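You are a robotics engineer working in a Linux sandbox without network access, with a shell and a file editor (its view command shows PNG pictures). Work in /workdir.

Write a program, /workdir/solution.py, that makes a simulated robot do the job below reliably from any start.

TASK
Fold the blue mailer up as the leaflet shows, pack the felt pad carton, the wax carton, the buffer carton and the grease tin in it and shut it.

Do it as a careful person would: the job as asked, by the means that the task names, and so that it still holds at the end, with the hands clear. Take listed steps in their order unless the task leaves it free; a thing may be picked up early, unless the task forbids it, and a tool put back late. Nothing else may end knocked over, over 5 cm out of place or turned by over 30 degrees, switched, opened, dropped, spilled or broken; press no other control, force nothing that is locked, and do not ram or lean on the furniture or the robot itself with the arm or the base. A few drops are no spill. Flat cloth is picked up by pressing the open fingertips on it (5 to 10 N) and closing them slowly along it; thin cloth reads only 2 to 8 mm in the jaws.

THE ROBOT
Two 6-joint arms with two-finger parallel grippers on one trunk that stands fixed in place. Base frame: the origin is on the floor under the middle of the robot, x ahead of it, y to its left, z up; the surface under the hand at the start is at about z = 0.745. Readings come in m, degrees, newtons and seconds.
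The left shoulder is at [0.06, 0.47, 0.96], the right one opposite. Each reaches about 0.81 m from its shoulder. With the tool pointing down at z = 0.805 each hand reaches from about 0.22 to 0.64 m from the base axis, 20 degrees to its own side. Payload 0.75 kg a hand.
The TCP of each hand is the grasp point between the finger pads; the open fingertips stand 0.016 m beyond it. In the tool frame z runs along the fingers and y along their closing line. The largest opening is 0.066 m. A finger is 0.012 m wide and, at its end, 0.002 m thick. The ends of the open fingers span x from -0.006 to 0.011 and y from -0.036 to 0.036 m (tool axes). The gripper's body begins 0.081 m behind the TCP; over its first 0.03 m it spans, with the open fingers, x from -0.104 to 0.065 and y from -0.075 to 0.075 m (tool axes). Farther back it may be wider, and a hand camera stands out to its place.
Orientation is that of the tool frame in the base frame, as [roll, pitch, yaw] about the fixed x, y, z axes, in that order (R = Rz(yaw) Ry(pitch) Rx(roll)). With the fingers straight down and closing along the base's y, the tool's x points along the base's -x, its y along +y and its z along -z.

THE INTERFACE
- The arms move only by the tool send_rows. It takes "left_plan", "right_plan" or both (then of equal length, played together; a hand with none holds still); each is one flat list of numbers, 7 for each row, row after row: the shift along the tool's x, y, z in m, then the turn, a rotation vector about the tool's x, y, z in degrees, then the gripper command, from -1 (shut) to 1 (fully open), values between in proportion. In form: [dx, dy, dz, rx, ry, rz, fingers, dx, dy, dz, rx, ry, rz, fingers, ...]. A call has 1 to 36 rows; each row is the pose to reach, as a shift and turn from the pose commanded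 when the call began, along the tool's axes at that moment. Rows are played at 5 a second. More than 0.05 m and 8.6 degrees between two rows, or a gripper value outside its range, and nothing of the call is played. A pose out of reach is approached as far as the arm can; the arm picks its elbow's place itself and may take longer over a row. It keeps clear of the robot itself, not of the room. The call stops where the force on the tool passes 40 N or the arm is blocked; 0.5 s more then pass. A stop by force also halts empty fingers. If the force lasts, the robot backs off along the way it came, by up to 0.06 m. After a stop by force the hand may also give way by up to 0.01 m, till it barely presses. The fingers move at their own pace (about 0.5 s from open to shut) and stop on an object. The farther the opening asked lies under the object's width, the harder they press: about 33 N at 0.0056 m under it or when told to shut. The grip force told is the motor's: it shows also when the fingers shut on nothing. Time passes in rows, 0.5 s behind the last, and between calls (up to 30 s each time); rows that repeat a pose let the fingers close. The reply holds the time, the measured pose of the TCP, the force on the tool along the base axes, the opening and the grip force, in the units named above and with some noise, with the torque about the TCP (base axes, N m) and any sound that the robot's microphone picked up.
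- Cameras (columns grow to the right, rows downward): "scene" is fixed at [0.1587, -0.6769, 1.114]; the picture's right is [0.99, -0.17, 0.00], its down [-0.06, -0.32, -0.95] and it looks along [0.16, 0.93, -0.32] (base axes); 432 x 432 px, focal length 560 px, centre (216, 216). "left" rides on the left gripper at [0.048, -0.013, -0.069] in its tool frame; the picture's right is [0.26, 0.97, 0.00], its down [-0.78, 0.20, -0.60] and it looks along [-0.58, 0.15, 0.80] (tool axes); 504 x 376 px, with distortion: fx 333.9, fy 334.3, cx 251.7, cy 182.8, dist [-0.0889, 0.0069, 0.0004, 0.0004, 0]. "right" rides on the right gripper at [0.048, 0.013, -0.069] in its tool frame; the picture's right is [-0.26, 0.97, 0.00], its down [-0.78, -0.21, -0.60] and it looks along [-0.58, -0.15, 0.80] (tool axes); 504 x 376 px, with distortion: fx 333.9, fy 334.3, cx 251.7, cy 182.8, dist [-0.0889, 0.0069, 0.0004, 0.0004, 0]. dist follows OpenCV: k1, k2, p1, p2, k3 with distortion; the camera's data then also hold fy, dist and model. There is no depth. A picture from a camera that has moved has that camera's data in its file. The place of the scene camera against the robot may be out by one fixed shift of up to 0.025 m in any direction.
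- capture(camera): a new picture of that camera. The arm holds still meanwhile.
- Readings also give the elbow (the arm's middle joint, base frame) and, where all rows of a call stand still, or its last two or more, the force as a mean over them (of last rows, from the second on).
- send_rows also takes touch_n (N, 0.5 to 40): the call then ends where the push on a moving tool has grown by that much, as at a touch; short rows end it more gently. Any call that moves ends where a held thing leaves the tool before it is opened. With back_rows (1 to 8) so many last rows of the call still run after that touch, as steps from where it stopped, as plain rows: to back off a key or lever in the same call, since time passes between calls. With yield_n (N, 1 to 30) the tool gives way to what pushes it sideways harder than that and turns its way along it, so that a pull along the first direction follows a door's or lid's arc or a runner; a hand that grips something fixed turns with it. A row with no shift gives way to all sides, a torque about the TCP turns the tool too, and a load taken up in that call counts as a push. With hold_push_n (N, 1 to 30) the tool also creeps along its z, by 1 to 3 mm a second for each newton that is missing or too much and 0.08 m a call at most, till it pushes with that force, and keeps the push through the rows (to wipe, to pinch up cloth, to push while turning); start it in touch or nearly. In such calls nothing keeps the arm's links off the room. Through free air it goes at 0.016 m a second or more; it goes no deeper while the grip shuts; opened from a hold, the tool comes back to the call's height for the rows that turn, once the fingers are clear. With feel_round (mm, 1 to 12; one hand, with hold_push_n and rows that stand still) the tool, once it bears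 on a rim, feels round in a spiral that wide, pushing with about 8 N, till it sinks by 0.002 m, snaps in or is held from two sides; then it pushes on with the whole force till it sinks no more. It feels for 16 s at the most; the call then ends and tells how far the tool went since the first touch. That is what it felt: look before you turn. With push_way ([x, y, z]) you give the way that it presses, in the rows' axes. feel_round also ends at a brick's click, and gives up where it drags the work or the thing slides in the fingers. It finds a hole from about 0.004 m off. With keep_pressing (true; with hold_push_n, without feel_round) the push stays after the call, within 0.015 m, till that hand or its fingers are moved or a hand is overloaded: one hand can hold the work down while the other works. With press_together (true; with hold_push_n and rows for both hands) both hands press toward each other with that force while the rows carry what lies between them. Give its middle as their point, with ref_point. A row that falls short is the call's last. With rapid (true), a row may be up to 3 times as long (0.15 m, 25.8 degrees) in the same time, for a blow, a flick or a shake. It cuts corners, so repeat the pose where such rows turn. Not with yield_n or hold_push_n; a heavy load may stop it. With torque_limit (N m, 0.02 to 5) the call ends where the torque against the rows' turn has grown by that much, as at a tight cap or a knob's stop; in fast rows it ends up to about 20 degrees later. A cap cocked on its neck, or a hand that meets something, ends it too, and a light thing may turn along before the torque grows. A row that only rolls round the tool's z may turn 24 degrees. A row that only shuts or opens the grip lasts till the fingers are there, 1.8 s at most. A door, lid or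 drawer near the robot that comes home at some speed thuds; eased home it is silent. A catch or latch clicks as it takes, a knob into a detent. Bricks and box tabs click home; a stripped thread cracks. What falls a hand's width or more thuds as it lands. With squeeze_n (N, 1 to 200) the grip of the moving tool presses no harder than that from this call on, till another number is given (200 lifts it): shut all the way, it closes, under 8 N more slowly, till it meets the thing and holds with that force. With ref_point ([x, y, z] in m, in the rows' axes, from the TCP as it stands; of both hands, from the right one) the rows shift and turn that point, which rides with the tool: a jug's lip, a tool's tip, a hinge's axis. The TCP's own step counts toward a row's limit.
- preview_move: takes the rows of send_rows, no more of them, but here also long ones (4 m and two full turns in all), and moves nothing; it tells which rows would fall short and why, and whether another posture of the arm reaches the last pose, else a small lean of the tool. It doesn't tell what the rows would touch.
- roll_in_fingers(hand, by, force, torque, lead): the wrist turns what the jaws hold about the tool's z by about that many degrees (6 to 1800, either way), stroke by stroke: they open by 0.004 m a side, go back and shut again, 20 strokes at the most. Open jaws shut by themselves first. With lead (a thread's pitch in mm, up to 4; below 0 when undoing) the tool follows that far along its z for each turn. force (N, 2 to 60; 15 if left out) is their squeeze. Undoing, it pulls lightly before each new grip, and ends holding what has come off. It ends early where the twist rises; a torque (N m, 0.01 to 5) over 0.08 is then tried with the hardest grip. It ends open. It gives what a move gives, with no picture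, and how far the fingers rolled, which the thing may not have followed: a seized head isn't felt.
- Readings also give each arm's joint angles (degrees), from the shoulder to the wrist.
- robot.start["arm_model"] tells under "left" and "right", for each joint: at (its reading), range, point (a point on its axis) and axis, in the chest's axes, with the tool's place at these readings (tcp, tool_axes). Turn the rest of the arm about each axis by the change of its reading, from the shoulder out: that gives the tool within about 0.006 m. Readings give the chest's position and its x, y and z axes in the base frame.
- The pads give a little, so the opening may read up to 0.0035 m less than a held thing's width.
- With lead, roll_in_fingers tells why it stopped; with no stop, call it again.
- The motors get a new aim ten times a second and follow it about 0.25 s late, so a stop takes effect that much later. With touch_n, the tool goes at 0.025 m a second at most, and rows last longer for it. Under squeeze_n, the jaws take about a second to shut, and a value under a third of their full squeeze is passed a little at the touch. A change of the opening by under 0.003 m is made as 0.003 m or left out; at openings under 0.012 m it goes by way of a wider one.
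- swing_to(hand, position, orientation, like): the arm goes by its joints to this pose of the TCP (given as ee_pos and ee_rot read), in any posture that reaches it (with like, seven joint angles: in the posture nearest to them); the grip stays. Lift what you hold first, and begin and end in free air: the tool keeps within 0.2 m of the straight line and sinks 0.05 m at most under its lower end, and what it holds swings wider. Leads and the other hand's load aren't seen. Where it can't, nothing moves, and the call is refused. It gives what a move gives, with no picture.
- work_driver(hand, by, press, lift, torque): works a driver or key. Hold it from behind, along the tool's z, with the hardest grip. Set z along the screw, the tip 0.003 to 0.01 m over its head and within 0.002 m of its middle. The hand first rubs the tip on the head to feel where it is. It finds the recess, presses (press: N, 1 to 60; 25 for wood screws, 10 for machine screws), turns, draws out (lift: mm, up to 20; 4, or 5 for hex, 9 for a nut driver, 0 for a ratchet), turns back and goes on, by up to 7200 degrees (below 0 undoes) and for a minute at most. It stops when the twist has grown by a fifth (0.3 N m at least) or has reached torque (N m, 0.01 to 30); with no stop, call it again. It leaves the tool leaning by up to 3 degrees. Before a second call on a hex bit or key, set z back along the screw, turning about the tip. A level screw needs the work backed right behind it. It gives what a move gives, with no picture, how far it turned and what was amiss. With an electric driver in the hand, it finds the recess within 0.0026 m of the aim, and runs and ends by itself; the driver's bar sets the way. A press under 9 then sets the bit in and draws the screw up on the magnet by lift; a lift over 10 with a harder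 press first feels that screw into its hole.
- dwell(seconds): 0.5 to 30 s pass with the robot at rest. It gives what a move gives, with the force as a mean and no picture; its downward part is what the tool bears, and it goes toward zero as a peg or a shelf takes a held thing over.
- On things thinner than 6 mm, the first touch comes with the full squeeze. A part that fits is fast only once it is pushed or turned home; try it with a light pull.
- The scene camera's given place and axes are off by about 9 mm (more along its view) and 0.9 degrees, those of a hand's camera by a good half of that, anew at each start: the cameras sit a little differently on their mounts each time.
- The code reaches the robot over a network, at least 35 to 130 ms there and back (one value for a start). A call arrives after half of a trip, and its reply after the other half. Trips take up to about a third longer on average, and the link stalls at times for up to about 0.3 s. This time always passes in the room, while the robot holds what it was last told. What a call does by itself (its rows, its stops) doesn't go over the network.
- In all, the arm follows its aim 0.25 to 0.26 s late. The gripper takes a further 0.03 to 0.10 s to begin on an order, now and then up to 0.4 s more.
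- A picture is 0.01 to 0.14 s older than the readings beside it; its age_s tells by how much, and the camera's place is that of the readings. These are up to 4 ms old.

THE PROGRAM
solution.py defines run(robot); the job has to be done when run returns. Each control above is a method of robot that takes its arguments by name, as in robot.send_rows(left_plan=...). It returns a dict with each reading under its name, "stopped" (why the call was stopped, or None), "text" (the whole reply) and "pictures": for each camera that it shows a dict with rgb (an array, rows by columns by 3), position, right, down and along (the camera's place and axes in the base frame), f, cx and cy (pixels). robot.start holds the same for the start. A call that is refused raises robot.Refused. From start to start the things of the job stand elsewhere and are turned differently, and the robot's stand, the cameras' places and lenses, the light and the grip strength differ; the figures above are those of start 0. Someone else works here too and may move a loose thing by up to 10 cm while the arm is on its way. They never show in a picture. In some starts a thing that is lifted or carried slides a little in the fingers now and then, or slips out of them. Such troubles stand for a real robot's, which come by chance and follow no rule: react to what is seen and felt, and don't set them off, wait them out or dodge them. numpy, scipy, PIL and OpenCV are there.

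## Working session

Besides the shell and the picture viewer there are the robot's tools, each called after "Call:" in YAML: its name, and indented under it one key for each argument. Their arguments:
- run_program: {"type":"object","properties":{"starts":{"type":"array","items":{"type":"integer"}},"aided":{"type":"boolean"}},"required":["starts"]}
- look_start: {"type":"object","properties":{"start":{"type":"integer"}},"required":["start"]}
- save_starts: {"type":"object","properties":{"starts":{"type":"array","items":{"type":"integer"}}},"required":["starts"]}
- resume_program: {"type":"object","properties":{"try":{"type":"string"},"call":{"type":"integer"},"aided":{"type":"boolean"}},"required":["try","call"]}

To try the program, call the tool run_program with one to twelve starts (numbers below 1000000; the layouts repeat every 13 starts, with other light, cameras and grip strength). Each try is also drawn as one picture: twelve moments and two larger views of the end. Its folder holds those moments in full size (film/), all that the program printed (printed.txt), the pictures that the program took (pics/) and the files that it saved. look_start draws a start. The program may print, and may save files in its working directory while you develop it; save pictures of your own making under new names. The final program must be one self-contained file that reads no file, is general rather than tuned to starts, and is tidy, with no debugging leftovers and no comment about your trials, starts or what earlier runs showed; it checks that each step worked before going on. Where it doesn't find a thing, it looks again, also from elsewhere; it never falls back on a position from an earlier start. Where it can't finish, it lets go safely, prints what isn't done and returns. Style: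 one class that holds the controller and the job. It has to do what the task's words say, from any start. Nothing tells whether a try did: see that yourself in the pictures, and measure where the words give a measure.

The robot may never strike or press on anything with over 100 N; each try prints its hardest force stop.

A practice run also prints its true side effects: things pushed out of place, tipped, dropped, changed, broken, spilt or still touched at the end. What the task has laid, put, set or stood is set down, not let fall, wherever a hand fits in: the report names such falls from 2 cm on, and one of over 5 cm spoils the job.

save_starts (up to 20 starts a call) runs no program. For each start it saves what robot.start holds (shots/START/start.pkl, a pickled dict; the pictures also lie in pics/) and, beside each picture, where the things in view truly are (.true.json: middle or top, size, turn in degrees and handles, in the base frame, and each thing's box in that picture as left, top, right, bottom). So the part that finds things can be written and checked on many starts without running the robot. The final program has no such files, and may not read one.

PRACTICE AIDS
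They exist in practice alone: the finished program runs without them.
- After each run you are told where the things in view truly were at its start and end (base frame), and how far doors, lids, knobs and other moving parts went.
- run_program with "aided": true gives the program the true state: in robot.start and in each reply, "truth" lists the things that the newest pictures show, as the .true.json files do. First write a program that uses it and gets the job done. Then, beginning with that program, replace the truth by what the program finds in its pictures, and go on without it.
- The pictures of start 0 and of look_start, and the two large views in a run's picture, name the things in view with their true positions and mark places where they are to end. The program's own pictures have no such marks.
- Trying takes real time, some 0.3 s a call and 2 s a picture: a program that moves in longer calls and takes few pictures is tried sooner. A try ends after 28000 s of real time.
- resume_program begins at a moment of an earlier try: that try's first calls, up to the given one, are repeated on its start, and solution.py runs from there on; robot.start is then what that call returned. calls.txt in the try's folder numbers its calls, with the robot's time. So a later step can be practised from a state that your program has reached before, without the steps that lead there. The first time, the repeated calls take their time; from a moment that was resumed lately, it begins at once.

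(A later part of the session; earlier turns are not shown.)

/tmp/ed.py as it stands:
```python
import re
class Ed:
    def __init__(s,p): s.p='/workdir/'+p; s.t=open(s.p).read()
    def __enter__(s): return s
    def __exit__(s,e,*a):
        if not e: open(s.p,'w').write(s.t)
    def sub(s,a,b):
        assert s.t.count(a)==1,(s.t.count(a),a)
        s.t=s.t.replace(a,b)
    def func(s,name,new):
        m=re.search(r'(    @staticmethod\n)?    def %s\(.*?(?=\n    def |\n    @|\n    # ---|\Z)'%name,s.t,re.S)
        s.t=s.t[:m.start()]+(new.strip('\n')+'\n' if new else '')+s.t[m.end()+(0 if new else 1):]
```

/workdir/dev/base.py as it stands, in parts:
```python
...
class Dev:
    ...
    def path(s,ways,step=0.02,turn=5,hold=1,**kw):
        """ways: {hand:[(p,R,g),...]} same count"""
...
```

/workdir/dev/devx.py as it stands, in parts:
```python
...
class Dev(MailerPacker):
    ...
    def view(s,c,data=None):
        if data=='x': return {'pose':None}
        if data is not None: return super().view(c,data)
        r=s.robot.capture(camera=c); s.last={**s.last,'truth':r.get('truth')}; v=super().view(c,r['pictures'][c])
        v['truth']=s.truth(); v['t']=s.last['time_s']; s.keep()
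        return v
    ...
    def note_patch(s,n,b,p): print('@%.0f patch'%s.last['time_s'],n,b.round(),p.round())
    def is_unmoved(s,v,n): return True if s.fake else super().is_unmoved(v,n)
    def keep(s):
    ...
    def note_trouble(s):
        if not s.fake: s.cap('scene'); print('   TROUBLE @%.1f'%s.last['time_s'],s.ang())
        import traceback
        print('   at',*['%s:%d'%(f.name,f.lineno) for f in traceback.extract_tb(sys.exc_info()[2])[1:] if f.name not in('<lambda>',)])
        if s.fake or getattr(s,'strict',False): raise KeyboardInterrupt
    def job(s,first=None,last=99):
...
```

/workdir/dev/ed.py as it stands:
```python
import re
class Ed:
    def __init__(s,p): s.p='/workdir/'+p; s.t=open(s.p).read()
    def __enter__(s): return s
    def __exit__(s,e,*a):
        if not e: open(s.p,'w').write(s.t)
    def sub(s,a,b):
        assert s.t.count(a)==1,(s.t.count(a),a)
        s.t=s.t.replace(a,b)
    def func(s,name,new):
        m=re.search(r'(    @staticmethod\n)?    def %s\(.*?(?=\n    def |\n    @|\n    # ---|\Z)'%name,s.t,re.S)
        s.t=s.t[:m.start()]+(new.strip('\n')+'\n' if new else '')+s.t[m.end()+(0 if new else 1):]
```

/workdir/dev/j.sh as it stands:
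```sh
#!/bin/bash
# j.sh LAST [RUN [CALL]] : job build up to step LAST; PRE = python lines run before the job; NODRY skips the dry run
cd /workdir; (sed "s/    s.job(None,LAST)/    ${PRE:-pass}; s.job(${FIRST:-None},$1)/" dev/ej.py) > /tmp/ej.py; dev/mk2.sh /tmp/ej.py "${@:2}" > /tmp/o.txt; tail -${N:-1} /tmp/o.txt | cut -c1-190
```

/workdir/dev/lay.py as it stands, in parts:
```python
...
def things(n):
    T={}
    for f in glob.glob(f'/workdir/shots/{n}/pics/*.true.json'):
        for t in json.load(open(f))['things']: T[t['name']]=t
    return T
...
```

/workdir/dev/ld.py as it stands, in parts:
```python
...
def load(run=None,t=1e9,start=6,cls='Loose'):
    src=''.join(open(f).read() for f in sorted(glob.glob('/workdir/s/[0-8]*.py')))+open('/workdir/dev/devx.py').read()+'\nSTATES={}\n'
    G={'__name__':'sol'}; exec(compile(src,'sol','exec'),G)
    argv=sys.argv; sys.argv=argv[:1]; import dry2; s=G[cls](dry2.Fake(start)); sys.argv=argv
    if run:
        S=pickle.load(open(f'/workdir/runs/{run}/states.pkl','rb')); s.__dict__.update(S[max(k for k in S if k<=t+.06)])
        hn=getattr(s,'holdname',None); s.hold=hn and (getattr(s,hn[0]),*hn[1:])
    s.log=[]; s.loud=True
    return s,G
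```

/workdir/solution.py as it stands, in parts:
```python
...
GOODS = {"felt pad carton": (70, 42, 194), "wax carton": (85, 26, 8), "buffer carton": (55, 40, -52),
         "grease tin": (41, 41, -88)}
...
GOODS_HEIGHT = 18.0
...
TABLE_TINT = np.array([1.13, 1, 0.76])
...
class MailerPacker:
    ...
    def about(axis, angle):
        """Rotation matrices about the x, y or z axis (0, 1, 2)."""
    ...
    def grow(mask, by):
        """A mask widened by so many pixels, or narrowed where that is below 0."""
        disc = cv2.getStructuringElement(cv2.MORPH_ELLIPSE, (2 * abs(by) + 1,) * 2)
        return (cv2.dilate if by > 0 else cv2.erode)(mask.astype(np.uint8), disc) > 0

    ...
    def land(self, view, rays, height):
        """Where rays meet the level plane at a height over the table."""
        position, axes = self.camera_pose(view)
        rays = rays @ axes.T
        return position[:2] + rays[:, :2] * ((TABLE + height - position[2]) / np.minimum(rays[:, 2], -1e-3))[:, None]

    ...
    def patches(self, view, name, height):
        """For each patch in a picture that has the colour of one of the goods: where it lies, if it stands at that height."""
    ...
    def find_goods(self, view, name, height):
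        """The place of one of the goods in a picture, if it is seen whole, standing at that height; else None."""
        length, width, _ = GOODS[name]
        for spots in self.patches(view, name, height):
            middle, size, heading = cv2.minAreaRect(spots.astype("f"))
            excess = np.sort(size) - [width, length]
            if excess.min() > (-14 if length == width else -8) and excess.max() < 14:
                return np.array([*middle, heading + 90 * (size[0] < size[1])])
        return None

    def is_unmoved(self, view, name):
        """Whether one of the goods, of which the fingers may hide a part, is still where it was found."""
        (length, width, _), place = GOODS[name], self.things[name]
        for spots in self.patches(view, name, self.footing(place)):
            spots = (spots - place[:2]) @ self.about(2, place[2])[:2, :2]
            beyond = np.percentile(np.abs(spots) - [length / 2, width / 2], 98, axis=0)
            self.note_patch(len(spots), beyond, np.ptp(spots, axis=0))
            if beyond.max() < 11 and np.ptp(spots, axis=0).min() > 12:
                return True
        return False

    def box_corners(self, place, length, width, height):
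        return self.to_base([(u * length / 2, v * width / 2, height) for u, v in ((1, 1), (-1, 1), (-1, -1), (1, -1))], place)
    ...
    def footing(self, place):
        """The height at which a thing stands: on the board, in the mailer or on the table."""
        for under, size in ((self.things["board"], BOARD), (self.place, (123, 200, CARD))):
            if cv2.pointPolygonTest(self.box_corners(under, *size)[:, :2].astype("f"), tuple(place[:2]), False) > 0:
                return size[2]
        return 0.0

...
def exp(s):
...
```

```bash
cd /workdir && python3 - <<'P'
import sys; sys.path.insert(0,'dev')
from ed import Ed
with Ed('s/47_goods.py') as e:
    e.func('patches','''    def patches(self, view, name):
        """The rays of each patch in a picture that has the colour of one of the goods."""
        red, green, blue = np.moveaxis(np.log((view["rgb"] + 6) / TABLE_TINT), 2, 0)
        hue = (red - green + 1j * (blue - green)) * np.exp(-1j * np.radians(GOODS[name][2]))
        mask = (hue.real > 0.35) & (np.abs(np.angle(hue, True)) < 20) & (view["rgb"].max(2) > 35)
        count, labels = cv2.connectedComponents(self.grow(mask, 4).astype(np.uint8))
        blobs = (mask & (labels == label) for label in range(1, count))
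        return [self.rays(view, blob) for blob in blobs if blob.sum() > 150]
''')
    e.sub("""        for spots in self.patches(view, name, height):
""","""        for rays in self.patches(view, name):
            spots = self.land(view, rays, height + GOODS_HEIGHT * (1 if length == width else 0.5))
""")
    e.func('is_unmoved','''    def is_unmoved(self, view, name):
        """Whether one of the goods, of which the fingers may hide a part, is still where it was found."""
        (length, width, _), place = GOODS[name], self.things[name]
        for rays in self.patches(view, name):
            spots = np.array([self.land(view, rays, self.footing(place) + z) for z in np.linspace(0, GOODS_HEIGHT, 5)])
            spots = (spots - place[:2]) @ self.about(2, place[2])[:2, :2]
            beyond = np.percentile((np.abs(spots) - [length / 2, width / 2]).max(2).min(0), 97)
            self.note_patch(len(rays), beyond, np.ptp(spots[-1], axis=0))
            if beyond < 9 and np.ptp(spots[-1], axis=0).max() > 15:
                return True
        return False
''')
with Ed('dev/devx.py') as e:
    e.sub("if s.fake or getattr(s,'strict',False): raise KeyboardInterrupt","s.troubles=getattr(s,'troubles',0)+1\n        if s.fake or getattr(s,'strict',False) or s.troubles>4: raise KeyboardInterrupt")
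P
cat > /tmp/t.py <<'P'
exec(open('/workdir/dev/cv.py').read())
P
START=6 N=2 dev/j.sh 20; grep -c . solution.py; tail -3 solution.py | cut -c1-100
```

```text
DONE @0
dry ok: robot 1082 s, cpu 30.6 s, max rotvec step 7.9
1702
        s.look_inside=li
    pass; s.job(None,20)
STATES={}
```

Call:
run_program:
  starts: [35,38]
  aided: true

```text
start 35: the program ran to its end; ended at 304 s after 147 calls; force stops 0; side effects: spares kit was pushed out of place; picture: runs/118_start35/film.png
truly, at the start (base frame, m): blue mailer middle [0.261, 0.257, 0.746], turned -102.0 degrees; felt pad carton middle [0.467, -0.118, 0.763], turned -102.0 degrees; blue mailer inside top [0.265, 0.256, 0.748], turned -102.0 degrees; wax carton middle [0.4, -0.104, 0.763], turned -102.0 degrees; buffer carton middle [0.336, -0.09, 0.763], turned -102.0 degrees; grease tin middle [0.259, -0.117, 0.763], turned -102.0 degrees; spares board middle [0.371, -0.098, 0.749], turned -102.0 degrees; blue mailer right back ear middle [0.326, 0.113, 0.746], turned to 0.0 degrees (shut 90.0, open 0.0); blue mailer back wall middle [0.353, 0.237, 0.746], turned to -0.0 degrees (shut 90.0, open 0.0); blue mailer right outer wall middle [0.233, 0.124, 0.746], turned to 0.0 degrees (shut 90.0, open 0.0); blue mailer right wall top middle [0.226, 0.089, 0.746], turned to 0.0 degrees (shut 90.0, open 0.0); blue mailer right lid wing middle [0.421, 0.104, 0.746], turned to 0.0 degrees (shut 90.0, open 0.0); blue mailer lid middle [0.444, 0.218, 0.746], turned to -0.0 degrees (shut 90.0, open 0.0); blue mailer right inner wall middle [0.219, 0.054, 0.746], turned to 0.0 degrees (shut 90.0, open 0.0); blue mailer front wall middle [0.17, 0.276, 0.746], turned to 0.0 degrees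 (shut 90.0, open 0.0); blue mailer left back ear middle [0.378, 0.362, 0.746], turned to 0.0 degrees (shut 90.0, open 0.0)
truly, at the end (base frame, m): blue mailer middle [0.27, 0.153, 0.747], turned -86.0 degrees; felt pad carton middle [0.467, -0.235, 0.763], turned -101.0 degrees; blue mailer inside top [0.274, 0.153, 0.748], turned -86.0 degrees; wax carton middle [0.4, -0.222, 0.763], turned -101.0 degrees; blue mailer front wall middle [0.177, 0.146, 0.747], turned to 0.0 degrees (shut 90.0, open 0.0); blue mailer right outer wall middle [0.281, 0.018, 0.747], turned to 0.1 degrees (shut 90.0, open 0.0); blue mailer right front ear middle [0.188, 0.019, 0.747], turned to 0.0 degrees (shut 90.0, open 0.0); blue mailer back wall middle [0.364, 0.16, 0.747], turned to 0.0 degrees (shut 90.0, open 0.0); blue mailer right wall top middle [0.283, -0.018, 0.747], turned to -0.0 degrees (shut 90.0, open 0.0); blue mailer right back ear middle [0.372, 0.033, 0.747], turned to 0.0 degrees (shut 90.0, open 0.0); blue mailer right inner wall middle [0.286, -0.053, 0.747], turned to -0.0 degrees (shut 90.0, open 0.0); blue mailer left outer wall middle [0.259, 0.289, 0.747], turned to 0.0 degrees (shut 90.0, open 0.0); blue mailer left front ear middle [0.168, 0.273, 0.747], turned to 0.1 degrees (shut 90.0, open 0.0); blue mailer left back ear middle [0.352, 0.287, 0.747], turned to 0.1 degrees (shut 90.0, open 0.0); blue mailer lid middle [0.456, 0.168, 0.747], turned to -0.0 degrees (shut 90.0, open 0.0); blue mailer left inner wall middle [0.254, 0.36, 0.747], turned to 0.0 degrees (shut 90.0, open 0.0)
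truly, parts that move: blue mailer right back ear turns from 90 (shut) to 0 (open) degrees: 0 at the start, 0 to 0 on the way, 0 at the end; blue mailer back wall turns from 90 (shut) to 0 (open) degrees: -0 at the start, -0 to -0 on the way, 0 at the end; blue mailer right outer wall turns from 90 (shut) to 0 (open) degrees: 0 at the start, 0 to 0.1 on the way, 0.1 at the end; blue mailer right wall top turns from 90 (shut) to 0 (open) degrees: 0 at the start, 0 to 0 on the way, -0 at the end; blue mailer right lid wing turns from 90 (shut) to 0 (open) degrees: 0 at the start, 0 to 0 on the way, 0 at the end; blue mailer lid turns from 90 (shut) to 0 (open) degrees: -0 at the start, -0 to -0 on the way, -0 at the end; blue mailer right inner wall turns from 90 (shut) to 0 (open) degrees: 0 at the start, 0 to 0 on the way, -0 at the end; blue mailer front wall turns from 90 (shut) to 0 (open) degrees: 0 at the start, 0 to 0 on the way, 0 at the end
 M270,153,4

start 38: the program ran to its end; ended at 1648 s after 911 calls; force stops 0; side effects: none; picture: runs/118_start38/film.png
truly, at the start (base frame, m): blue mailer middle [0.431, 0.313, 0.746], turned -71.0 degrees; felt pad carton middle [0.464, -0.048, 0.763], turned 46.0 degrees; blue mailer inside top [0.435, 0.315, 0.748], turned -71.0 degrees; wax carton middle [0.513, -0.095, 0.763], turned 46.0 degrees; buffer carton middle [0.56, -0.141, 0.763], turned 46.0 degrees; grease tin middle [0.64, -0.159, 0.763], turned 46.0 degrees; blue mailer front wall middle [0.342, 0.283, 0.746], turned to 0.0 degrees (shut 90.0, open 0.0); blue mailer right front ear middle [0.385, 0.163, 0.746], turned to -0.0 degrees (shut 90.0, open 0.0); blue mailer right outer wall middle [0.475, 0.185, 0.746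], turned to 0.0 degrees (shut 90.0, open 0.0); blue mailer left front ear middle [0.302, 0.404, 0.746], turned to -0.0 degrees (shut 90.0, open 0.0); blue mailer right wall top middle [0.487, 0.151, 0.746], turned to 0.0 degrees (shut 90.0, open 0.0); blue mailer left outer wall middle [0.387, 0.442, 0.746], turned to 0.0 degrees (shut 90.0, open 0.0); blue mailer back wall middle [0.52, 0.344, 0.746], turned to -0.0 degrees (shut 90.0, open 0.0); blue mailer right inner wall middle [0.499, 0.117, 0.746], turned to 0.0 degrees (shut 90.0, open 0.0); blue mailer right back ear middle [0.56, 0.223, 0.746], turned to 0.0 degrees (shut 90.0, open 0.0); blue mailer left wall top middle [0.375, 0.476, 0.746], turned to 0.0 degrees (shut 90.0, open 0.0)
truly, at the end (base frame, m): blue mailer middle [0.425, 0.208, 0.746], turned -106.0 degrees; blue mailer left wall top middle [0.452, 0.304, 0.812], turned to 82.4 degrees (shut 90.0, open 0.0); blue mailer left lid wing middle [0.446, 0.296, 0.798], turned to 93.5 degrees (shut 90.0, open 0.0); blue mailer left outer wall middle [0.453, 0.308, 0.779], turned to 89.6 degrees (shut 90.0, open 0.0); blue mailer left inner wall middle [0.451, 0.301, 0.78], turned to 96.9 degrees (shut 90.0, open 0.0); blue mailer lid middle [0.426, 0.208, 0.822], turned to 79.1 degrees (shut 90.0, open 0.0); blue mailer tuck flap middle [0.369, 0.224, 0.803], turned to 98.6 degrees (shut 90.0, open 0.0); blue mailer front wall middle [0.365, 0.225, 0.779], turned to 89.2 degrees (shut 90.0, open 0.0); blue mailer back wall middle [0.483, 0.191, 0.779], turned to 91.2 degrees (shut 90.0, open 0.0); spares board middle [0.54, -0.112, 0.749], turned 46.0 degrees; blue mailer right lid wing middle [0.396, 0.122, 0.798], turned to 93.2 degrees (shut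 90.0, open 0.0); blue mailer right wall top middle [0.397, 0.112, 0.812], turned to 82.6 degrees (shut 90.0, open 0.0); blue mailer right outer wall middle [0.396, 0.109, 0.779], turned to 89.6 degrees (shut 90.0, open 0.0); blue mailer right front ear middle [0.31, 0.126, 0.777], turned to -68.0 degrees (shut 90.0, open 0.0)
truly, parts that move: blue mailer front wall turns from 90 (shut) to 0 (open) degrees: 0 at the start, 0 to 148.3 on the way, 89.2 at the end; blue mailer right front ear turns from 90 (shut) to 0 (open) degrees: -0 at the start, -72.2 to 0.1 on the way, -68 at the end; blue mailer right outer wall turns from 90 (shut) to 0 (open) degrees: 0 at the start, 0 to 90.3 on the way, 89.6 at the end; blue mailer left front ear turns from 90 (shut) to 0 (open) degrees: -0 at the start, -33.1 to 162.2 on the way, 89.5 at the end; blue mailer right wall top turns from 90 (shut) to 0 (open) degrees: 0 at the start, 0 to 112.2 on the way, 82.6 at the end; blue mailer left outer wall turns from 90 (shut) to 0 (open) degrees: 0 at the start, 0 to 90.4 on the way, 89.6 at the end; blue mailer back wall turns from 90 (shut) to 0 (open) degrees: -0 at the start, -0 to 146.8 on the way, 91.2 at the end; blue mailer right inner wall turns from 90 (shut) to 0 (open) degrees: 0 at the start, -1.1 to 110.3 on the way, 96.8 at the end
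DONE @1648
```

```bash
cd /workdir; cut -c1-200 runs/118_start35/trace.txt
```

```text
== -2 blank and goods found @0
@78 cal s3 l4 l3 l2 l3 s3 r4 r2 r3 r2 s3 [-0.   0.2 -0.4  0.2  0.1] [ 0.1 -0.2  0.3  0.3 -0. ]
@88 board [366. -95. 168.] end -278 boar[-5.  3.] felt[-1.  1.] wax [-1.  1.] buff[-1.  0.] grea[-2.  1.]
== -1 blank laid out @88
@102 board [ 368. -213.  168.] end -293 boar[-3.  3.] felt[-1.  4.] wax [-1.  4.] buff[-1.  3.] grea[-2.  2.]
@108 obs0 0.13 260,260,-12 e-1,3,0
@122 obs1 0.14 299,170,-10 e-2,3,0
@133.5 floor 0.4 l 71,212,0 e -1,-0,1 F -9,1,10 w0.0  M301,167,-10
@142 obs2 0.16 271,159,4 e-1,2,0
@267 cal s3 l4 l3 l2 l4 s3 r4 r3 r3 r3 s3 s3 l3 l3 l3 l-4 l-2 l-3 l-5 s2 r4 r3 r-4 r-3 r-3 r-4 r-4 s2 [-0.1  0.8 -0.2 -0.   0. ] [ 0.3 -0.6  1.1  0.1 -0.1]
== 0 back wall up @267
@287 obs3 0.12 270,158,4 e-2,1,0
back wall up: the right arm was stopped: out of reach
   TROUBLE @291.9  M272,157,4
   at raise_wall:1503 secure:1400 pin_base:923 follow:1740 follow:377 play:1737 play:332
ERR the left arm was stopped: out of reach
 M270,153,4
```

```bash
cd /workdir && cut -c1-170 runs/118_start38/trace.txt | grep -v "rock[0-9]"
```

```text
== -2 blank and goods found @0
@78 cal s3 l5 l5 l3 l3 s3 r4 r5 r3 r4 s3 [-0.4 -0.4  0.   0.1  0.5] [ 0.3  0.5  0.  -0.2  0.1]
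@92 board [ 532. -123.  136.] end -344 boar[-2. -7.] felt[ 1. -4.] wax [ 1. -5.] buff[ 1. -6.] grea[-1. -8.]
== -1 blank laid out @92
@106 board [ 490. -274.  132.] end -393 boar[-3. -7.] felt[-0. -5.] wax [-1. -5.] buff[ 0. -7.] grea[-1. -8.]
@112 obs0 0.09 436,307,19 e5,-6,-0
@129 obs1 0.09 375,188,23 e3,-5,-1
@143.0 floor 2.6 r 71,-213,3 e -1,-0,1 F -11,-6,6 w0.0  M372,193,24
@151 obs2 0.12 342,196,6 e4,-4,-0
@165 obs3 0.11 345,160,7 e3,-4,-0
@301 cal s3 l5 l5 l3 l3 s3 r4 r5 r3 r4 s3 s3 l0 l3 l3 l-3 l-3 l-3 l-3 s3 r4 r6 r-3 r-5 r-3 r-4 r-5 s3 [-0.4 -1.3  0.2  0.1  0.7] [ 0.5  1.4 -0.  -0.3  0.2]
== 0 back wall up @301
@322 obs4 0.10 344,161,7 e2,-3,-0
@325.4 pinned r -8,-4,6 e -7,1,-0 F -3,-4,20 w0.0  M342,164,7
@327 obs5 0.11 345,160,7 e3,-4,-0
@345.4 floor 1.3 l 90,124,8 e 0,1,2 F -6,11,2 w66.0  lbe=2
@347.0 pried l 91,111,41 e 1,-2,3 F -2,7,-2 w66.0  lbe=38
@352 obs6 0.10 346,160,6 e4,-3,-1 bw=-0 lbe=13 rbe=-1
@372.7 pinch l 112,104,7 e 1,1,1 F -6,3,5 w2.0  M342,163,7 lbe=50
@378.6 at 100 l 53,107,51 e -0,2,1 F 5,1,16 w2.0  lbe=1 bw=100
@386.7 at end l 23,107,31 e 5,3,7 F 2,4,25 w3.7  M341,164,6 lbe=-30 bw=147
@402 obs7 0.08 344,160,6 e4,-4,-0 bw=74? lbe=3 rbe=-7?
== 1 front wall up @402
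@421 obs8 0.11 454,127,6 e3,-5,-1 bw=68?
@432.7 floor 2.3 r 71,-212,2 e -1,-0,1 F -10,-7,9 w0.0  M451,132,7 rbe=-9 bw=68
@441 obs9 0.10 423,149,-17 e3,-5,0
@447 obs10 0.09 423,149,-17 e3,-5,-0
@450.4 pinned r 0,-57,3 e 0,-2,-1 F 2,3,19 w0.0  M420,154,-17 lbe=2
@452 obs11 0.09 423,149,-17 e3,-5,-0
@460.8 floor 2.0 l -90,125,7 e -0,1,1 F -3,8,-2 w66.0  M420,153,-16 lfe=1
@462.4 pried l -90,113,41 e -0,1,2 F -1,7,-1 w66.0  lfe=37
@467 obs12 0.07 423,149,-17 e3,-4,-1 fw=0 lfe=13? rfe=-1
@489.6 pinch l -111,104,7 e -0,1,1 F 3,2,-1 w2.0  M419,153,-16 lfe=51
@495.5 at 100 l -51,106,49 e 2,1,-1 F -13,1,18 w2.4  lfe=1 fw=102
@503.1 at end l -13,105,29 e 4,1,5 F -13,2,29 w2.7  M431,150,-15 lfe=-33 fw=148
@518 obs13 0.11 432,148,-13 e1,-5,-1 fw=80 lfe=1 rfe=93(-10)
== 2 left front ear in @518
@524 obs14 0.08 434,148,-12 e3,-5,-0 rfe=93(-10)
@528.3 pinch r -62,-25,49 e 1,0,1 F -4,-11,3 w2.4  M431,154,-12 fw=89 rfe=-10 bw=65 lfe=1
@532 obs15 0.06 434,150,-12 e4,-3,-0 rfe=94(-10)
@539 obs16 0.08 409,168,-0 e3,-4,-0 rfe=94(-10)
@559 obs17 0.12 409,168,-0 e3,-4,-0 bw=74 rfe=95(-10)
@585 obs18 0.06 410,168,-0 e4,-4,-0 fw=90 lfe=89(84) rfe=95(-10)
== 3 left back ear in @585
@608 obs19 0.09 409,167,-0 e3,-4,-0 bw=61 lbe=78 rfe=95(-10)
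== 4 right front ear in @608
== 5 right back ear in @608
@616 obs20 0.10 411,168,-1 e3,-5,-1 fw=79? rfe=95(-10)
@625 obs21 0.09 411,169,-1 e3,-4,-1 rfe=95(-10)
@629.7 pinch l -62,23,48 e 1,-1,0 F -2,0,2 w2.4  M407,173,0 lfe=84 lbe=76 bw=60
@632 obs22 0.09 411,170,-0 e3,-3,-0 rfe=95(-10)
@650 obs23 0.12 411,170,-0 e3,-3,-0 bw=75 rfe=95(-10)
@682 obs24 0.12 412,169,-0 e4,-4,-0 bw=59 rfe=95(-10) rbe=80(76)
== 6 right side raised @682
@689 obs25 0.09 407,183,9 e3,-4,-0 rfe=95(-10)
@698.3 raised l -62,27,63 e -1,-1,-0 F 4,-4,-5 w2.4  M403,188,10 t6 fw=86 low=4
@700.2 under r -27,-196,40 e 3,-0,3 F -6,-6,2 w66.0  M403,189,10 t6 row=1 rbe=76
@712 obs26 0.07 408,184,10 e3,-4,-0 bw=60 rfe=94(-22) row=32 rwt=4? riw=3?
== 7 right side creased @712
@722 obs27 0.07 369,82,16 e2,-4,-1 rfe=94(-21)
@733.9 pinch r -11,-122,60 e -1,1,-1 F 3,-1,-1 w2.4  M368,86,16 rwt=3 fw=90 row=72 rbe=79 rfe=-40 low=0 rw=1
@738.0 stamped r -12,-167,5 e -2,2,2 F -12,-13,12 w2.6  M368,85,16 rwt=112 riw=12 row=-0 rfe=-18 rbe=76
@747 obs28 0.06 371,83,17 e3,-4,-0 bw=60 rfe=94(-19) row=22 rwt=59? riw=2?
== 8 right side locked @747
@754 obs29 0.08 376,125,26 e3,-4,-1 rfe=94(-19)
@770 obs30 0.09 375,129,28 e2,-4,-0 rfe=94(-26) row=41 rwt=55? riw=2?
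@779 obs31 0.14 377,125,28 e3,-4,-0 fw=87? rfe=96(-26)
@786 obs32 0.10 376,124,28 e2,-5,-0 fw=82(79) rfe=96(-26)
@788.4 astride l 49,111,57 e -2,-0,1 F -2,5,4 w44.0  M374,129,28 lw=1 riw=1 fw=79 rwt=56 rfe=-26
@790.3 pinch l 50,110,57 e -0,-2,1 F -2,4,3 w2.0  M375,127,29 lbe=73
@792.9 upright l 29,111,47 e 0,0,1 F 1,7,15 w2.0  M378,128,30 t1 lbe=71 bw=86
@794 obs33 0.14 379,126,29 e1,-2,-1 fw=82(79) rfe=96(-26)
@800.1 past wing r -15,-133,64 e -3,12,5 F -11,-2,3 w66.0  M378,128,30 t1 rwt=78 riw=3 row=53 rbe=84
@812.4 pinch r -8,-102,18 e 4,-10,4 F -7,-9,8 w8.7  M379,129,31 t1 row=90 riw=110 rwt=70 rbe=90 rfe=-50
@826 obs34 0.10 370,135,30 e2,-5,-1 rfe=96(-36) rbe=75(90) rwt=60(71) riw=118(109)
@834.6 pinch l -63,41,48 e 0,1,-0 F -1,5,3 w2.6  M367,141,31 t1 riw=108 rwt=72 fw=86 rfe=-70
@854 obs35 0.09 368,138,30 e3,-5,-1 bw=86 rfe=90(-67) row=90? rwt=81 riw=99
== 9 left side raised @854
@866 obs36 0.07 369,138,31 e3,-4,-0 rfe=90(-67)
@873 obs37 0.08 369,137,31 e3,-5,-0 rfe=90(-67)
@877.8 pinch r -68,-17,52 e -5,8,4 F -10,-4,3 w2.6  M361,139,32 rfe=-67 rwt=82 riw=97 bw=87
@880 obs38 0.09 363,135,32 e2,-4,-0 rfe=90(-67)
@888 obs39 0.08 420,70,28 e2,-5,-1 rfe=90(-67)
@941.8 raised r -60,-27,61 e -4,9,6 F 7,3,-1 w2.6  M424,72,28 t6 fw=88 rfe=-66 lfe=89
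@943.4 under l -31,195,39 e -1,-1,3 F -2,1,-6 w65.6  lbe=84
@955 obs40 0.15 430,64,28 e4,-6,-0 bw=87 lfe=84(89) low=32 lwt=5(1) liw=-1? rfe=90(-66)
== 10 left side creased @955
@971.4 pinch l -0,124,61 e -0,1,-1 F 1,-5,-1 w2.4  M426,70,28 low=72 lbe=88
@975.4 stamped l 0,169,10 e 1,0,7 F -4,18,23 w2.4  M426,69,28 lwt=107 liw=12 low=5 lfe=100
@984 obs41 0.13 430,63,28 e3,-6,-0 bw=89 low=23 lwt=60? liw=0? rfe=90(-66)
== 11 left side locked @984
@1007 obs42 0.19 431,64,27 e3,-4,0 low=42 lwt=65(56) liw=-1 rfe=90(-66)
@1020.2 past wing l -10,143,62 e 2,-3,3 F -0,5,4 w66.0  M428,68,27 lwt=66 liw=1 low=56 lfe=89 lbe=86
@1028.2 pinch l -8,89,17 e 4,-2,3 F 1,7,6 w26.7  M430,66,27 liw=67 low=90 lwt=94 lbe=90
@1053 obs43 0.09 435,61,26 e3,-3,-1 bw=90 low=90 lwt=81 liw=99 rfe=90(-67)
== 12 felt pad carton packed @1053
@1061 obs44 0.13 357,37,13 e5,-4,-1 rfe=90(-67)
@1070 obs45 0.08 349,37,14 e2,-4,-1 rfe=90(-67)
@1074 board [ 492. -271.  132.] end -393 boar[-1. -4.] felt[-0. -3.]
@1086 patch 7696 1.0 [70. 42.]
@1091.6 pinch r 17,-248,16 e -1,-3,-1 F -3,-1,2 w41.1  M347,41,15
@1102 obs46 0.09 350,36,14 e3,-5,-1
@1111.0 down r 4,40,12 e 0,-2,1 F -10,-12,3 w41.1  liw=98
@1122 board [ 486. -263.  132.] end -393 boar[-7.  4.]
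@1128 obs47 0.10 350,37,14 e3,-4,-1
== 13 wax carton packed @1128
@1133 board [ 492. -271.  132.] end -393 boar[-1. -4.] wax [-2. -4.]
@1143 patch 5923 1.0 [82. 28.]
@1148.2 pinch r 48,-305,16 e 0,1,-1 F 0,0,2 w25.3 
@1156 obs48 0.13 350,36,14 e3,-5,-1
@1162.5 down r 3,1,11 e -1,2,0 F -8,-9,4 w25.3 
@1174 board [ 486. -264.  132.] end -393
@1180 obs49 0.11 350,38,14 e3,-4,-1
== 14 buffer carton packed @1180
@1192 board [ 492. -270.  132.] end -393 boar[-1. -3.] buff[-2. -5.]
@1202 patch 6262 1.0 [56. 41.]
@1207.3 pinch r 75,-366,13 e -2,-0,-4 F -3,-0,1 w39.3  M347,42,15
@1216 obs50 0.12 351,37,14 e4,-5,-1 rfe=90(-67)
@1225.7 down r 24,-42,13 e -1,1,2 F -7,-7,4 w39.3 
@1236 board [ 487. -264.  132.] end -393 boar[-6.  3.]
@1242 obs51 0.13 350,38,14 e3,-4,-1
== 15 grease tin packed @1242
@1251 board [ 491. -272.  132.] end -393 boar[-2. -5.] grea[-1. -6.]
@1259 patch 6258 -4.0 [35. 35.]
@1264.2 pinch r 151,-408,16 e -0,0,-1 F -3,-1,3 w40.5 
@1271 obs52 0.20 351,37,14 e4,-5,-1 rfe=90(-67)
@1280.6 down r -23,-43,12 e 1,-0,1 F -8,-7,3 w40.5 
@1291 board [ 487. -264.  132.] end -393
@1297 obs53 0.14 350,38,14 e3,-4,-1
== 16 flap folded @1297
@1303 obs54 0.11 349,39,14 e2,-3,-1
@1307.2 pinch l -63,38,49 e 0,-2,1 F -2,3,3 w2.6  M348,42,15
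@1310 obs55 0.27 349,41,15 e1,-1,0
@1318 obs56 0.11 410,70,-21 e3,-4,-1 fw=86(91)
@1328 obs57 0.11 410,69,-21 e2,-4,-0
@1340 obs58 0.07 409,70,-21 e1,-3,-0
@1344.9 pinch l -19,100,46 e 3,-0,0 F -5,2,3 w8.7  M408,72,-21 lwt=82 fw=91
@1348 obs59 0.10 410,69,-21 e2,-3,-0
@1382.0 flat r 58,-12,158 e -2,3,10 F -1,-1,6 w15.3  M409,72,-20 flap=158 bw=90
@1389 obs60 0.18 410,69,-21 e1,-3,-1 lid=-0 flap=87
== 17 right wing folded @1389
@1421.8 flat r 60,-56,138 e -1,0,2 F -3,-10,6 w9.4  M409,74,-20 rw=172 flap=87
@1432 obs61 0.18 411,70,-21 e2,-4,-1 lid=-1 rw=94?
== 18 left wing folded @1432
@1443 obs62 0.14 411,70,-21 e1,-3,-1
@1451 obs63 0.13 412,68,-21 e2,-5,-1 rfe=90(-69)
@1455.3 pinch r -22,-101,48 e 0,-1,2 F -0,-3,4 w8.7  M410,73,-20 rfe=-72 rw=93
@1458 obs64 0.16 411,68,-21 e1,-5,-1 rfe=90(-72)
@1491.0 flat l 64,61,138 e 4,5,3 F -3,3,3 w9.4  M410,72,-21 lw=172
@1501 obs65 0.09 413,67,-21 e3,-5,-0 lid=-3 lw=99? rfe=90(-72)
== 19 lid shut @1501
@1511 obs66 0.14 413,68,-21 e3,-4,0
@1521 obs67 0.16 412,69,-21 e2,-3,-0 flap=92(87)
@1529 obs68 0.19 412,69,-21 e2,-3,0 lw=98(94)
@1563.9 home r -61,-13,66 e -0,-3,-2 F 0,1,15 w65.8  M402,71,-20 liw=97 lw=94 fw=89 flap=93 lid=91
@1565.2 home r -61,-14,66 e -0,-4,-2 F 0,1,20 w66.0 
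@1576 obs69 0.14 406,68,-21 e4,-3,-1 lid=77 flap=93(100) lw=98(94) rfe=90(-68)
@1579 obs70 0.13 406,68,-21 e4,-3,-1 flap=93(100) lw=98(94) rfe=90(-68)
@1589 obs71 0.17 405,68,-21 e3,-3,-1 flap=95(100) lw=98(94) rfe=90(-68)
@1601.7 home r -61,-14,66 e 1,-4,0 F -0,-4,18 w66.0  M419,65,-18 flap=89 rfe=-68 bw=91
@1603.0 home r -61,-15,66 e 1,-5,0 F -0,-3,20 w66.0 
@1613 obs72 0.14 418,62,-19 e-1,-1,-1 lid=91 flap=94(90) lw=98(94) rfe=90(-68)
== 20 board back in its place @1613
@1618 obs73 0.12 420,60,-18 e1,-3,-0 flap=94(90) lw=98(94) rfe=90(-68)
@1622 board [ 485. -266.  132.] end -393 boar[-8.  1.]
@1634 obs74 0.26 420,201,-21 e-5,-7,-5 bw=87(91) lid=91(79) flap=94(99) lw=98(94) rfe=90(-68)
@1648 board [ 537. -120.  136.] end -393 boar[-3. -8.]
DONE @1648
```

```bash
cd /workdir
awk '/== 16/{p=1} p' runs/110_start1/trace.txt | cut -c1-150
```

```text
== 16 flap folded @1279
@1286 obs57 0.16 353,41,13 e-2,-0,-0 low=93(90) lwt=71(80) liw=107(100)
@1290.1 pinch l -64,38,49 e -1,-2,1 F -2,6,2 w2.2  M353,39,13 fw=90
@1293 obs58 0.14 353,39,13 e0,0,-0 low=93(90) lwt=71(80) liw=108(100) riw=88(100)
@1300 obs59 0.13 409,67,-19 e1,-3,2 lwt=71(80) liw=108(99) riw=89(99)
@1308 obs60 0.14 409,67,-19 e-1,-2,2 lwt=71(80) liw=108(99) rwt=92(80)
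@1322 obs61 0.09 410,66,-19 e0,-3,2 lwt=71(80) liw=108(99) rwt=92(80)
@1325.6 pinch l -22,99,48 e 0,-1,2 F -7,3,2 w8.4  M409,66,-20 lwt=81
@1328 obs62 0.10 409,63,-19 e-1,-3,1 lwt=72(81) liw=108(100) riw=88(99)
@1360.8 flat r 59,-12,161 e -3,3,13 F -5,-7,4 w14.9  M410,66,-20 flap=156
@1367 obs63 0.19 410,65,-19 e0,-1,1 lid=-2 flap=84 lwt=72(81) liw=108(100) riw=88(99)
== 17 right wing folded @1367
@1398.1 flat r 60,-55,141 e -2,1,6 F -4,-10,5 w8.9  M410,68,-20 rw=172 lid=1 flap=84
@1409 obs64 0.14 410,67,-19 e0,-1,1 lid=-3 lwt=72(81) liw=108(100) rw=93? riw=88(99)
== 18 left wing folded @1409
@1418 obs65 0.10 410,67,-19 e0,0,1 lwt=72(81) liw=108(98) rwt=92(80)
@1426 obs66 0.12 411,68,-19 e1,1,1 rwt=93(80) riw=89(99)
@1430.3 pinch r -21,-98,50 e 0,2,4 F -0,2,4 w8.5  M412,70,-20 rw=93
@1433 obs67 0.14 411,70,-20 e-1,0,0 flap=90(84) rwt=92(80) riw=89(100)
@1463.6 flat l 65,62,139 e 2,6,3 F -7,5,4 w8.5  M413,70,-20 t1 lw=172 lid=0
@1474 obs68 0.15 412,68,-19 e-0,-2,1 lid=-1 lw=95? liw=108(98) rwt=93(80) riw=90(100)
== 19 lid shut @1474
@1484 obs69 0.14 411,67,-19 e-1,-2,1 lwt=73(81) liw=108(98) rwt=93(80) riw=90(99)
@1493 obs70 0.12 412,67,-19 e-0,-2,1 lwt=73(81) liw=109(98) rwt=92(80)
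@1499 obs71 0.11 412,66,-19 e-0,-3,1 lwt=73(81) liw=109(98)
@1517.5 home r -56,-14,67 e 4,-3,-3 F 0,-1,12 w65.7  M412,69,-20 lw=97 liw=98 flap=89 lid=91
@1518.7 home r -56,-14,67 e 4,-4,-3 F 1,4,18 w65.8 
@1528 obs72 0.10 411,66,-19 e-1,-1,1 lid=90 lwt=73(81) liw=108(98) rwt=92(80) riw=90(99)
== 20 board back in its place @1528
DONE @1528
```

View /workdir/runs/118_start38/film.png

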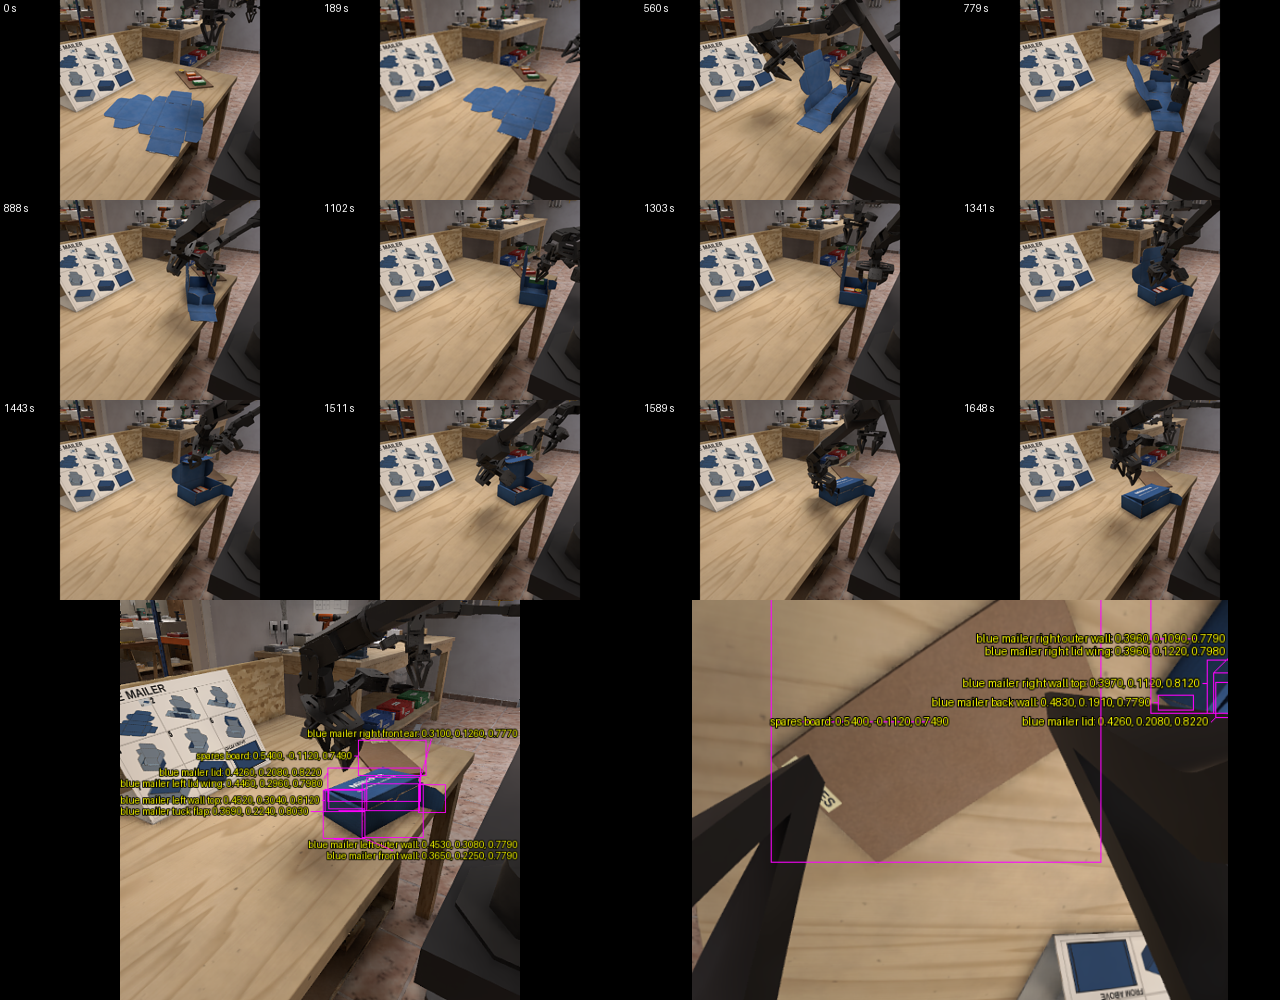

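```bash
cd /workdir && for r in $(ls -d runs/08[0-9]* runs/10[6-9]*); do f=$r/trace.txt; [ -f $f ] || f=$r/printed.txt; if grep -q "lid=9[01]\|lid=8[0-9]" $f; then echo "-- $r"; grep -E "flap=|lid=" $f | tail -22 | cut -c1-150; fi; done | tail -75; grep -o "blue mailer \(tuck flap\|lid\) turns[^;]*" -r runs/10[6-9]*/printed.txt runs/110_start1/printed.txt | head
```

```text
-- runs/081_start4
1 r 52,-9,182 e -1,1,3 F -9,-17,-1 w66.0  M402,71,-23 lwt=83 flap=92 low=90 liw=96 lfe=90 lw=93 rw=92 fw=90 bw=89
3 r 52,-9,174 e -2,1,4 F -11,-16,-0 w30.6  flap=94 bw=91
1 r 14,-10,160 e -13,1,-4 F 9,17,1 w30.2  M402,71,-23 flap=106 lid=21
2 r -7,-11,150 e -10,-1,-2 F -2,-17,-0 w30.4  flap=101 lid=32 rwt=79
3 r -31,-11,126 e -14,-1,-8 F 3,17,1 w30.2  lid=50
4 r -42,-11,108 e -10,-1,-3 F 0,-0,6 w30.4  flap=100 lid=61
5 r -45,-7,105 e -5,3,19 F -1,-10,21 w32.8  flap=102 fw=91
6 r -63,-12,74 e -5,-2,-4 F 0,3,2 w66.0  flap=85 fw=90 lid=76 rfe=90
7 r -66,-12,67 e -4,-2,-2 F 0,1,6 w66.0  flap=75 lid=82
8 r -67,-12,60 e -3,-2,2 F -1,-10,15 w66.0  flap=56 fw=91 lid=86
@694.1 home r -67,-12,59 e -3,-2,2 F -2,4,18 w66.0  flap=52
@695.3 home r -67,-13,59 e -4,-2,1 F -2,-1,21 w66.0  flap=49
 M392,68,-24 flap=72 lid=53
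-- runs/083_start4
1 r 51,-9,178 e -1,1,3 F -9,-17,-0 w66.0  M402,71,-23 lwt=83 flap=92 low=90 liw=96 lfe=90 lw=93 rw=92 fw=90 bw=89
3 r 54,-9,171 e -2,1,8 F -10,-16,2 w22.3  flap=120 bw=91
1 r 29,-7,162 e -3,3,4 F 7,15,3 w22.4  M402,71,-23 flap=131 lid=13
2 r 11,-8,154 e -0,2,6 F -3,-15,1 w22.6  lid=23 rwt=79
3 r -13,-7,136 e -6,3,4 F 3,16,3 w22.8  lid=40
4 r -28,-7,119 e -7,3,5 F -0,3,6 w22.7  lid=52
5 r -40,-7,95 e -10,3,3 F -1,3,6 w22.7  M402,70,-23 lid=67
6 r -44,-9,89 e -7,1,-4 F -0,-1,-3 w30.2  flap=106 lid=73
7 r -53,-14,89 e 3,-3,-7 F 0,-5,-0 w65.9  M403,70,-23 flap=102
8 r -57,-14,75 e 2,-4,-7 F 3,2,4 w65.8  flap=96 lid=84
9 r -58,-15,64 e 2,-5,-5 F 1,5,12 w65.6  flap=94 lid=91 rfe=90
-- runs/109_start6
@1476.5 flat r 58,-13,155 e -2,1,6 F -4,-7,4 w14.4  M412,70,-20 flap=160 lwt=81 liw=99 low=90 rw=1 fw=90 lw=1 bw=90 rwt=80
@1482 obs0 0.13 411,73,-20 e-1,3,-0 lid=1 flap=86 lwt=91(81) liw=91(99)
@1514.5 flat r 60,-57,137 e -1,-0,2 F -2,-8,5 w9.0  M412,71,-21 rw=172 lfe=90 lbe=90 flap=86
@1524 obs1 0.07 411,74,-20 e-1,2,1 lid=0 lwt=92(81) liw=91(99) rw=91?
@1588 obs5 0.06 415,74,-21 e1,4,-0 lid=-1 lw=94? liw=91(98)
@1634.7 home r -60,-14,66 e 0,-4,-3 F 0,2,16 w66.0  M404,73,-23 liw=98 lw=93 fw=89 flap=92 lid=91
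@1646 obs9 0.08 403,76,-22 e-1,4,1 lid=90 lwt=90(81) liw=92(98) riw=104(98)
@1663 obs10 0.17 409,259,-16 e-1,-0,4 lid=123(91) lwt=91(81) liw=92(98)
```

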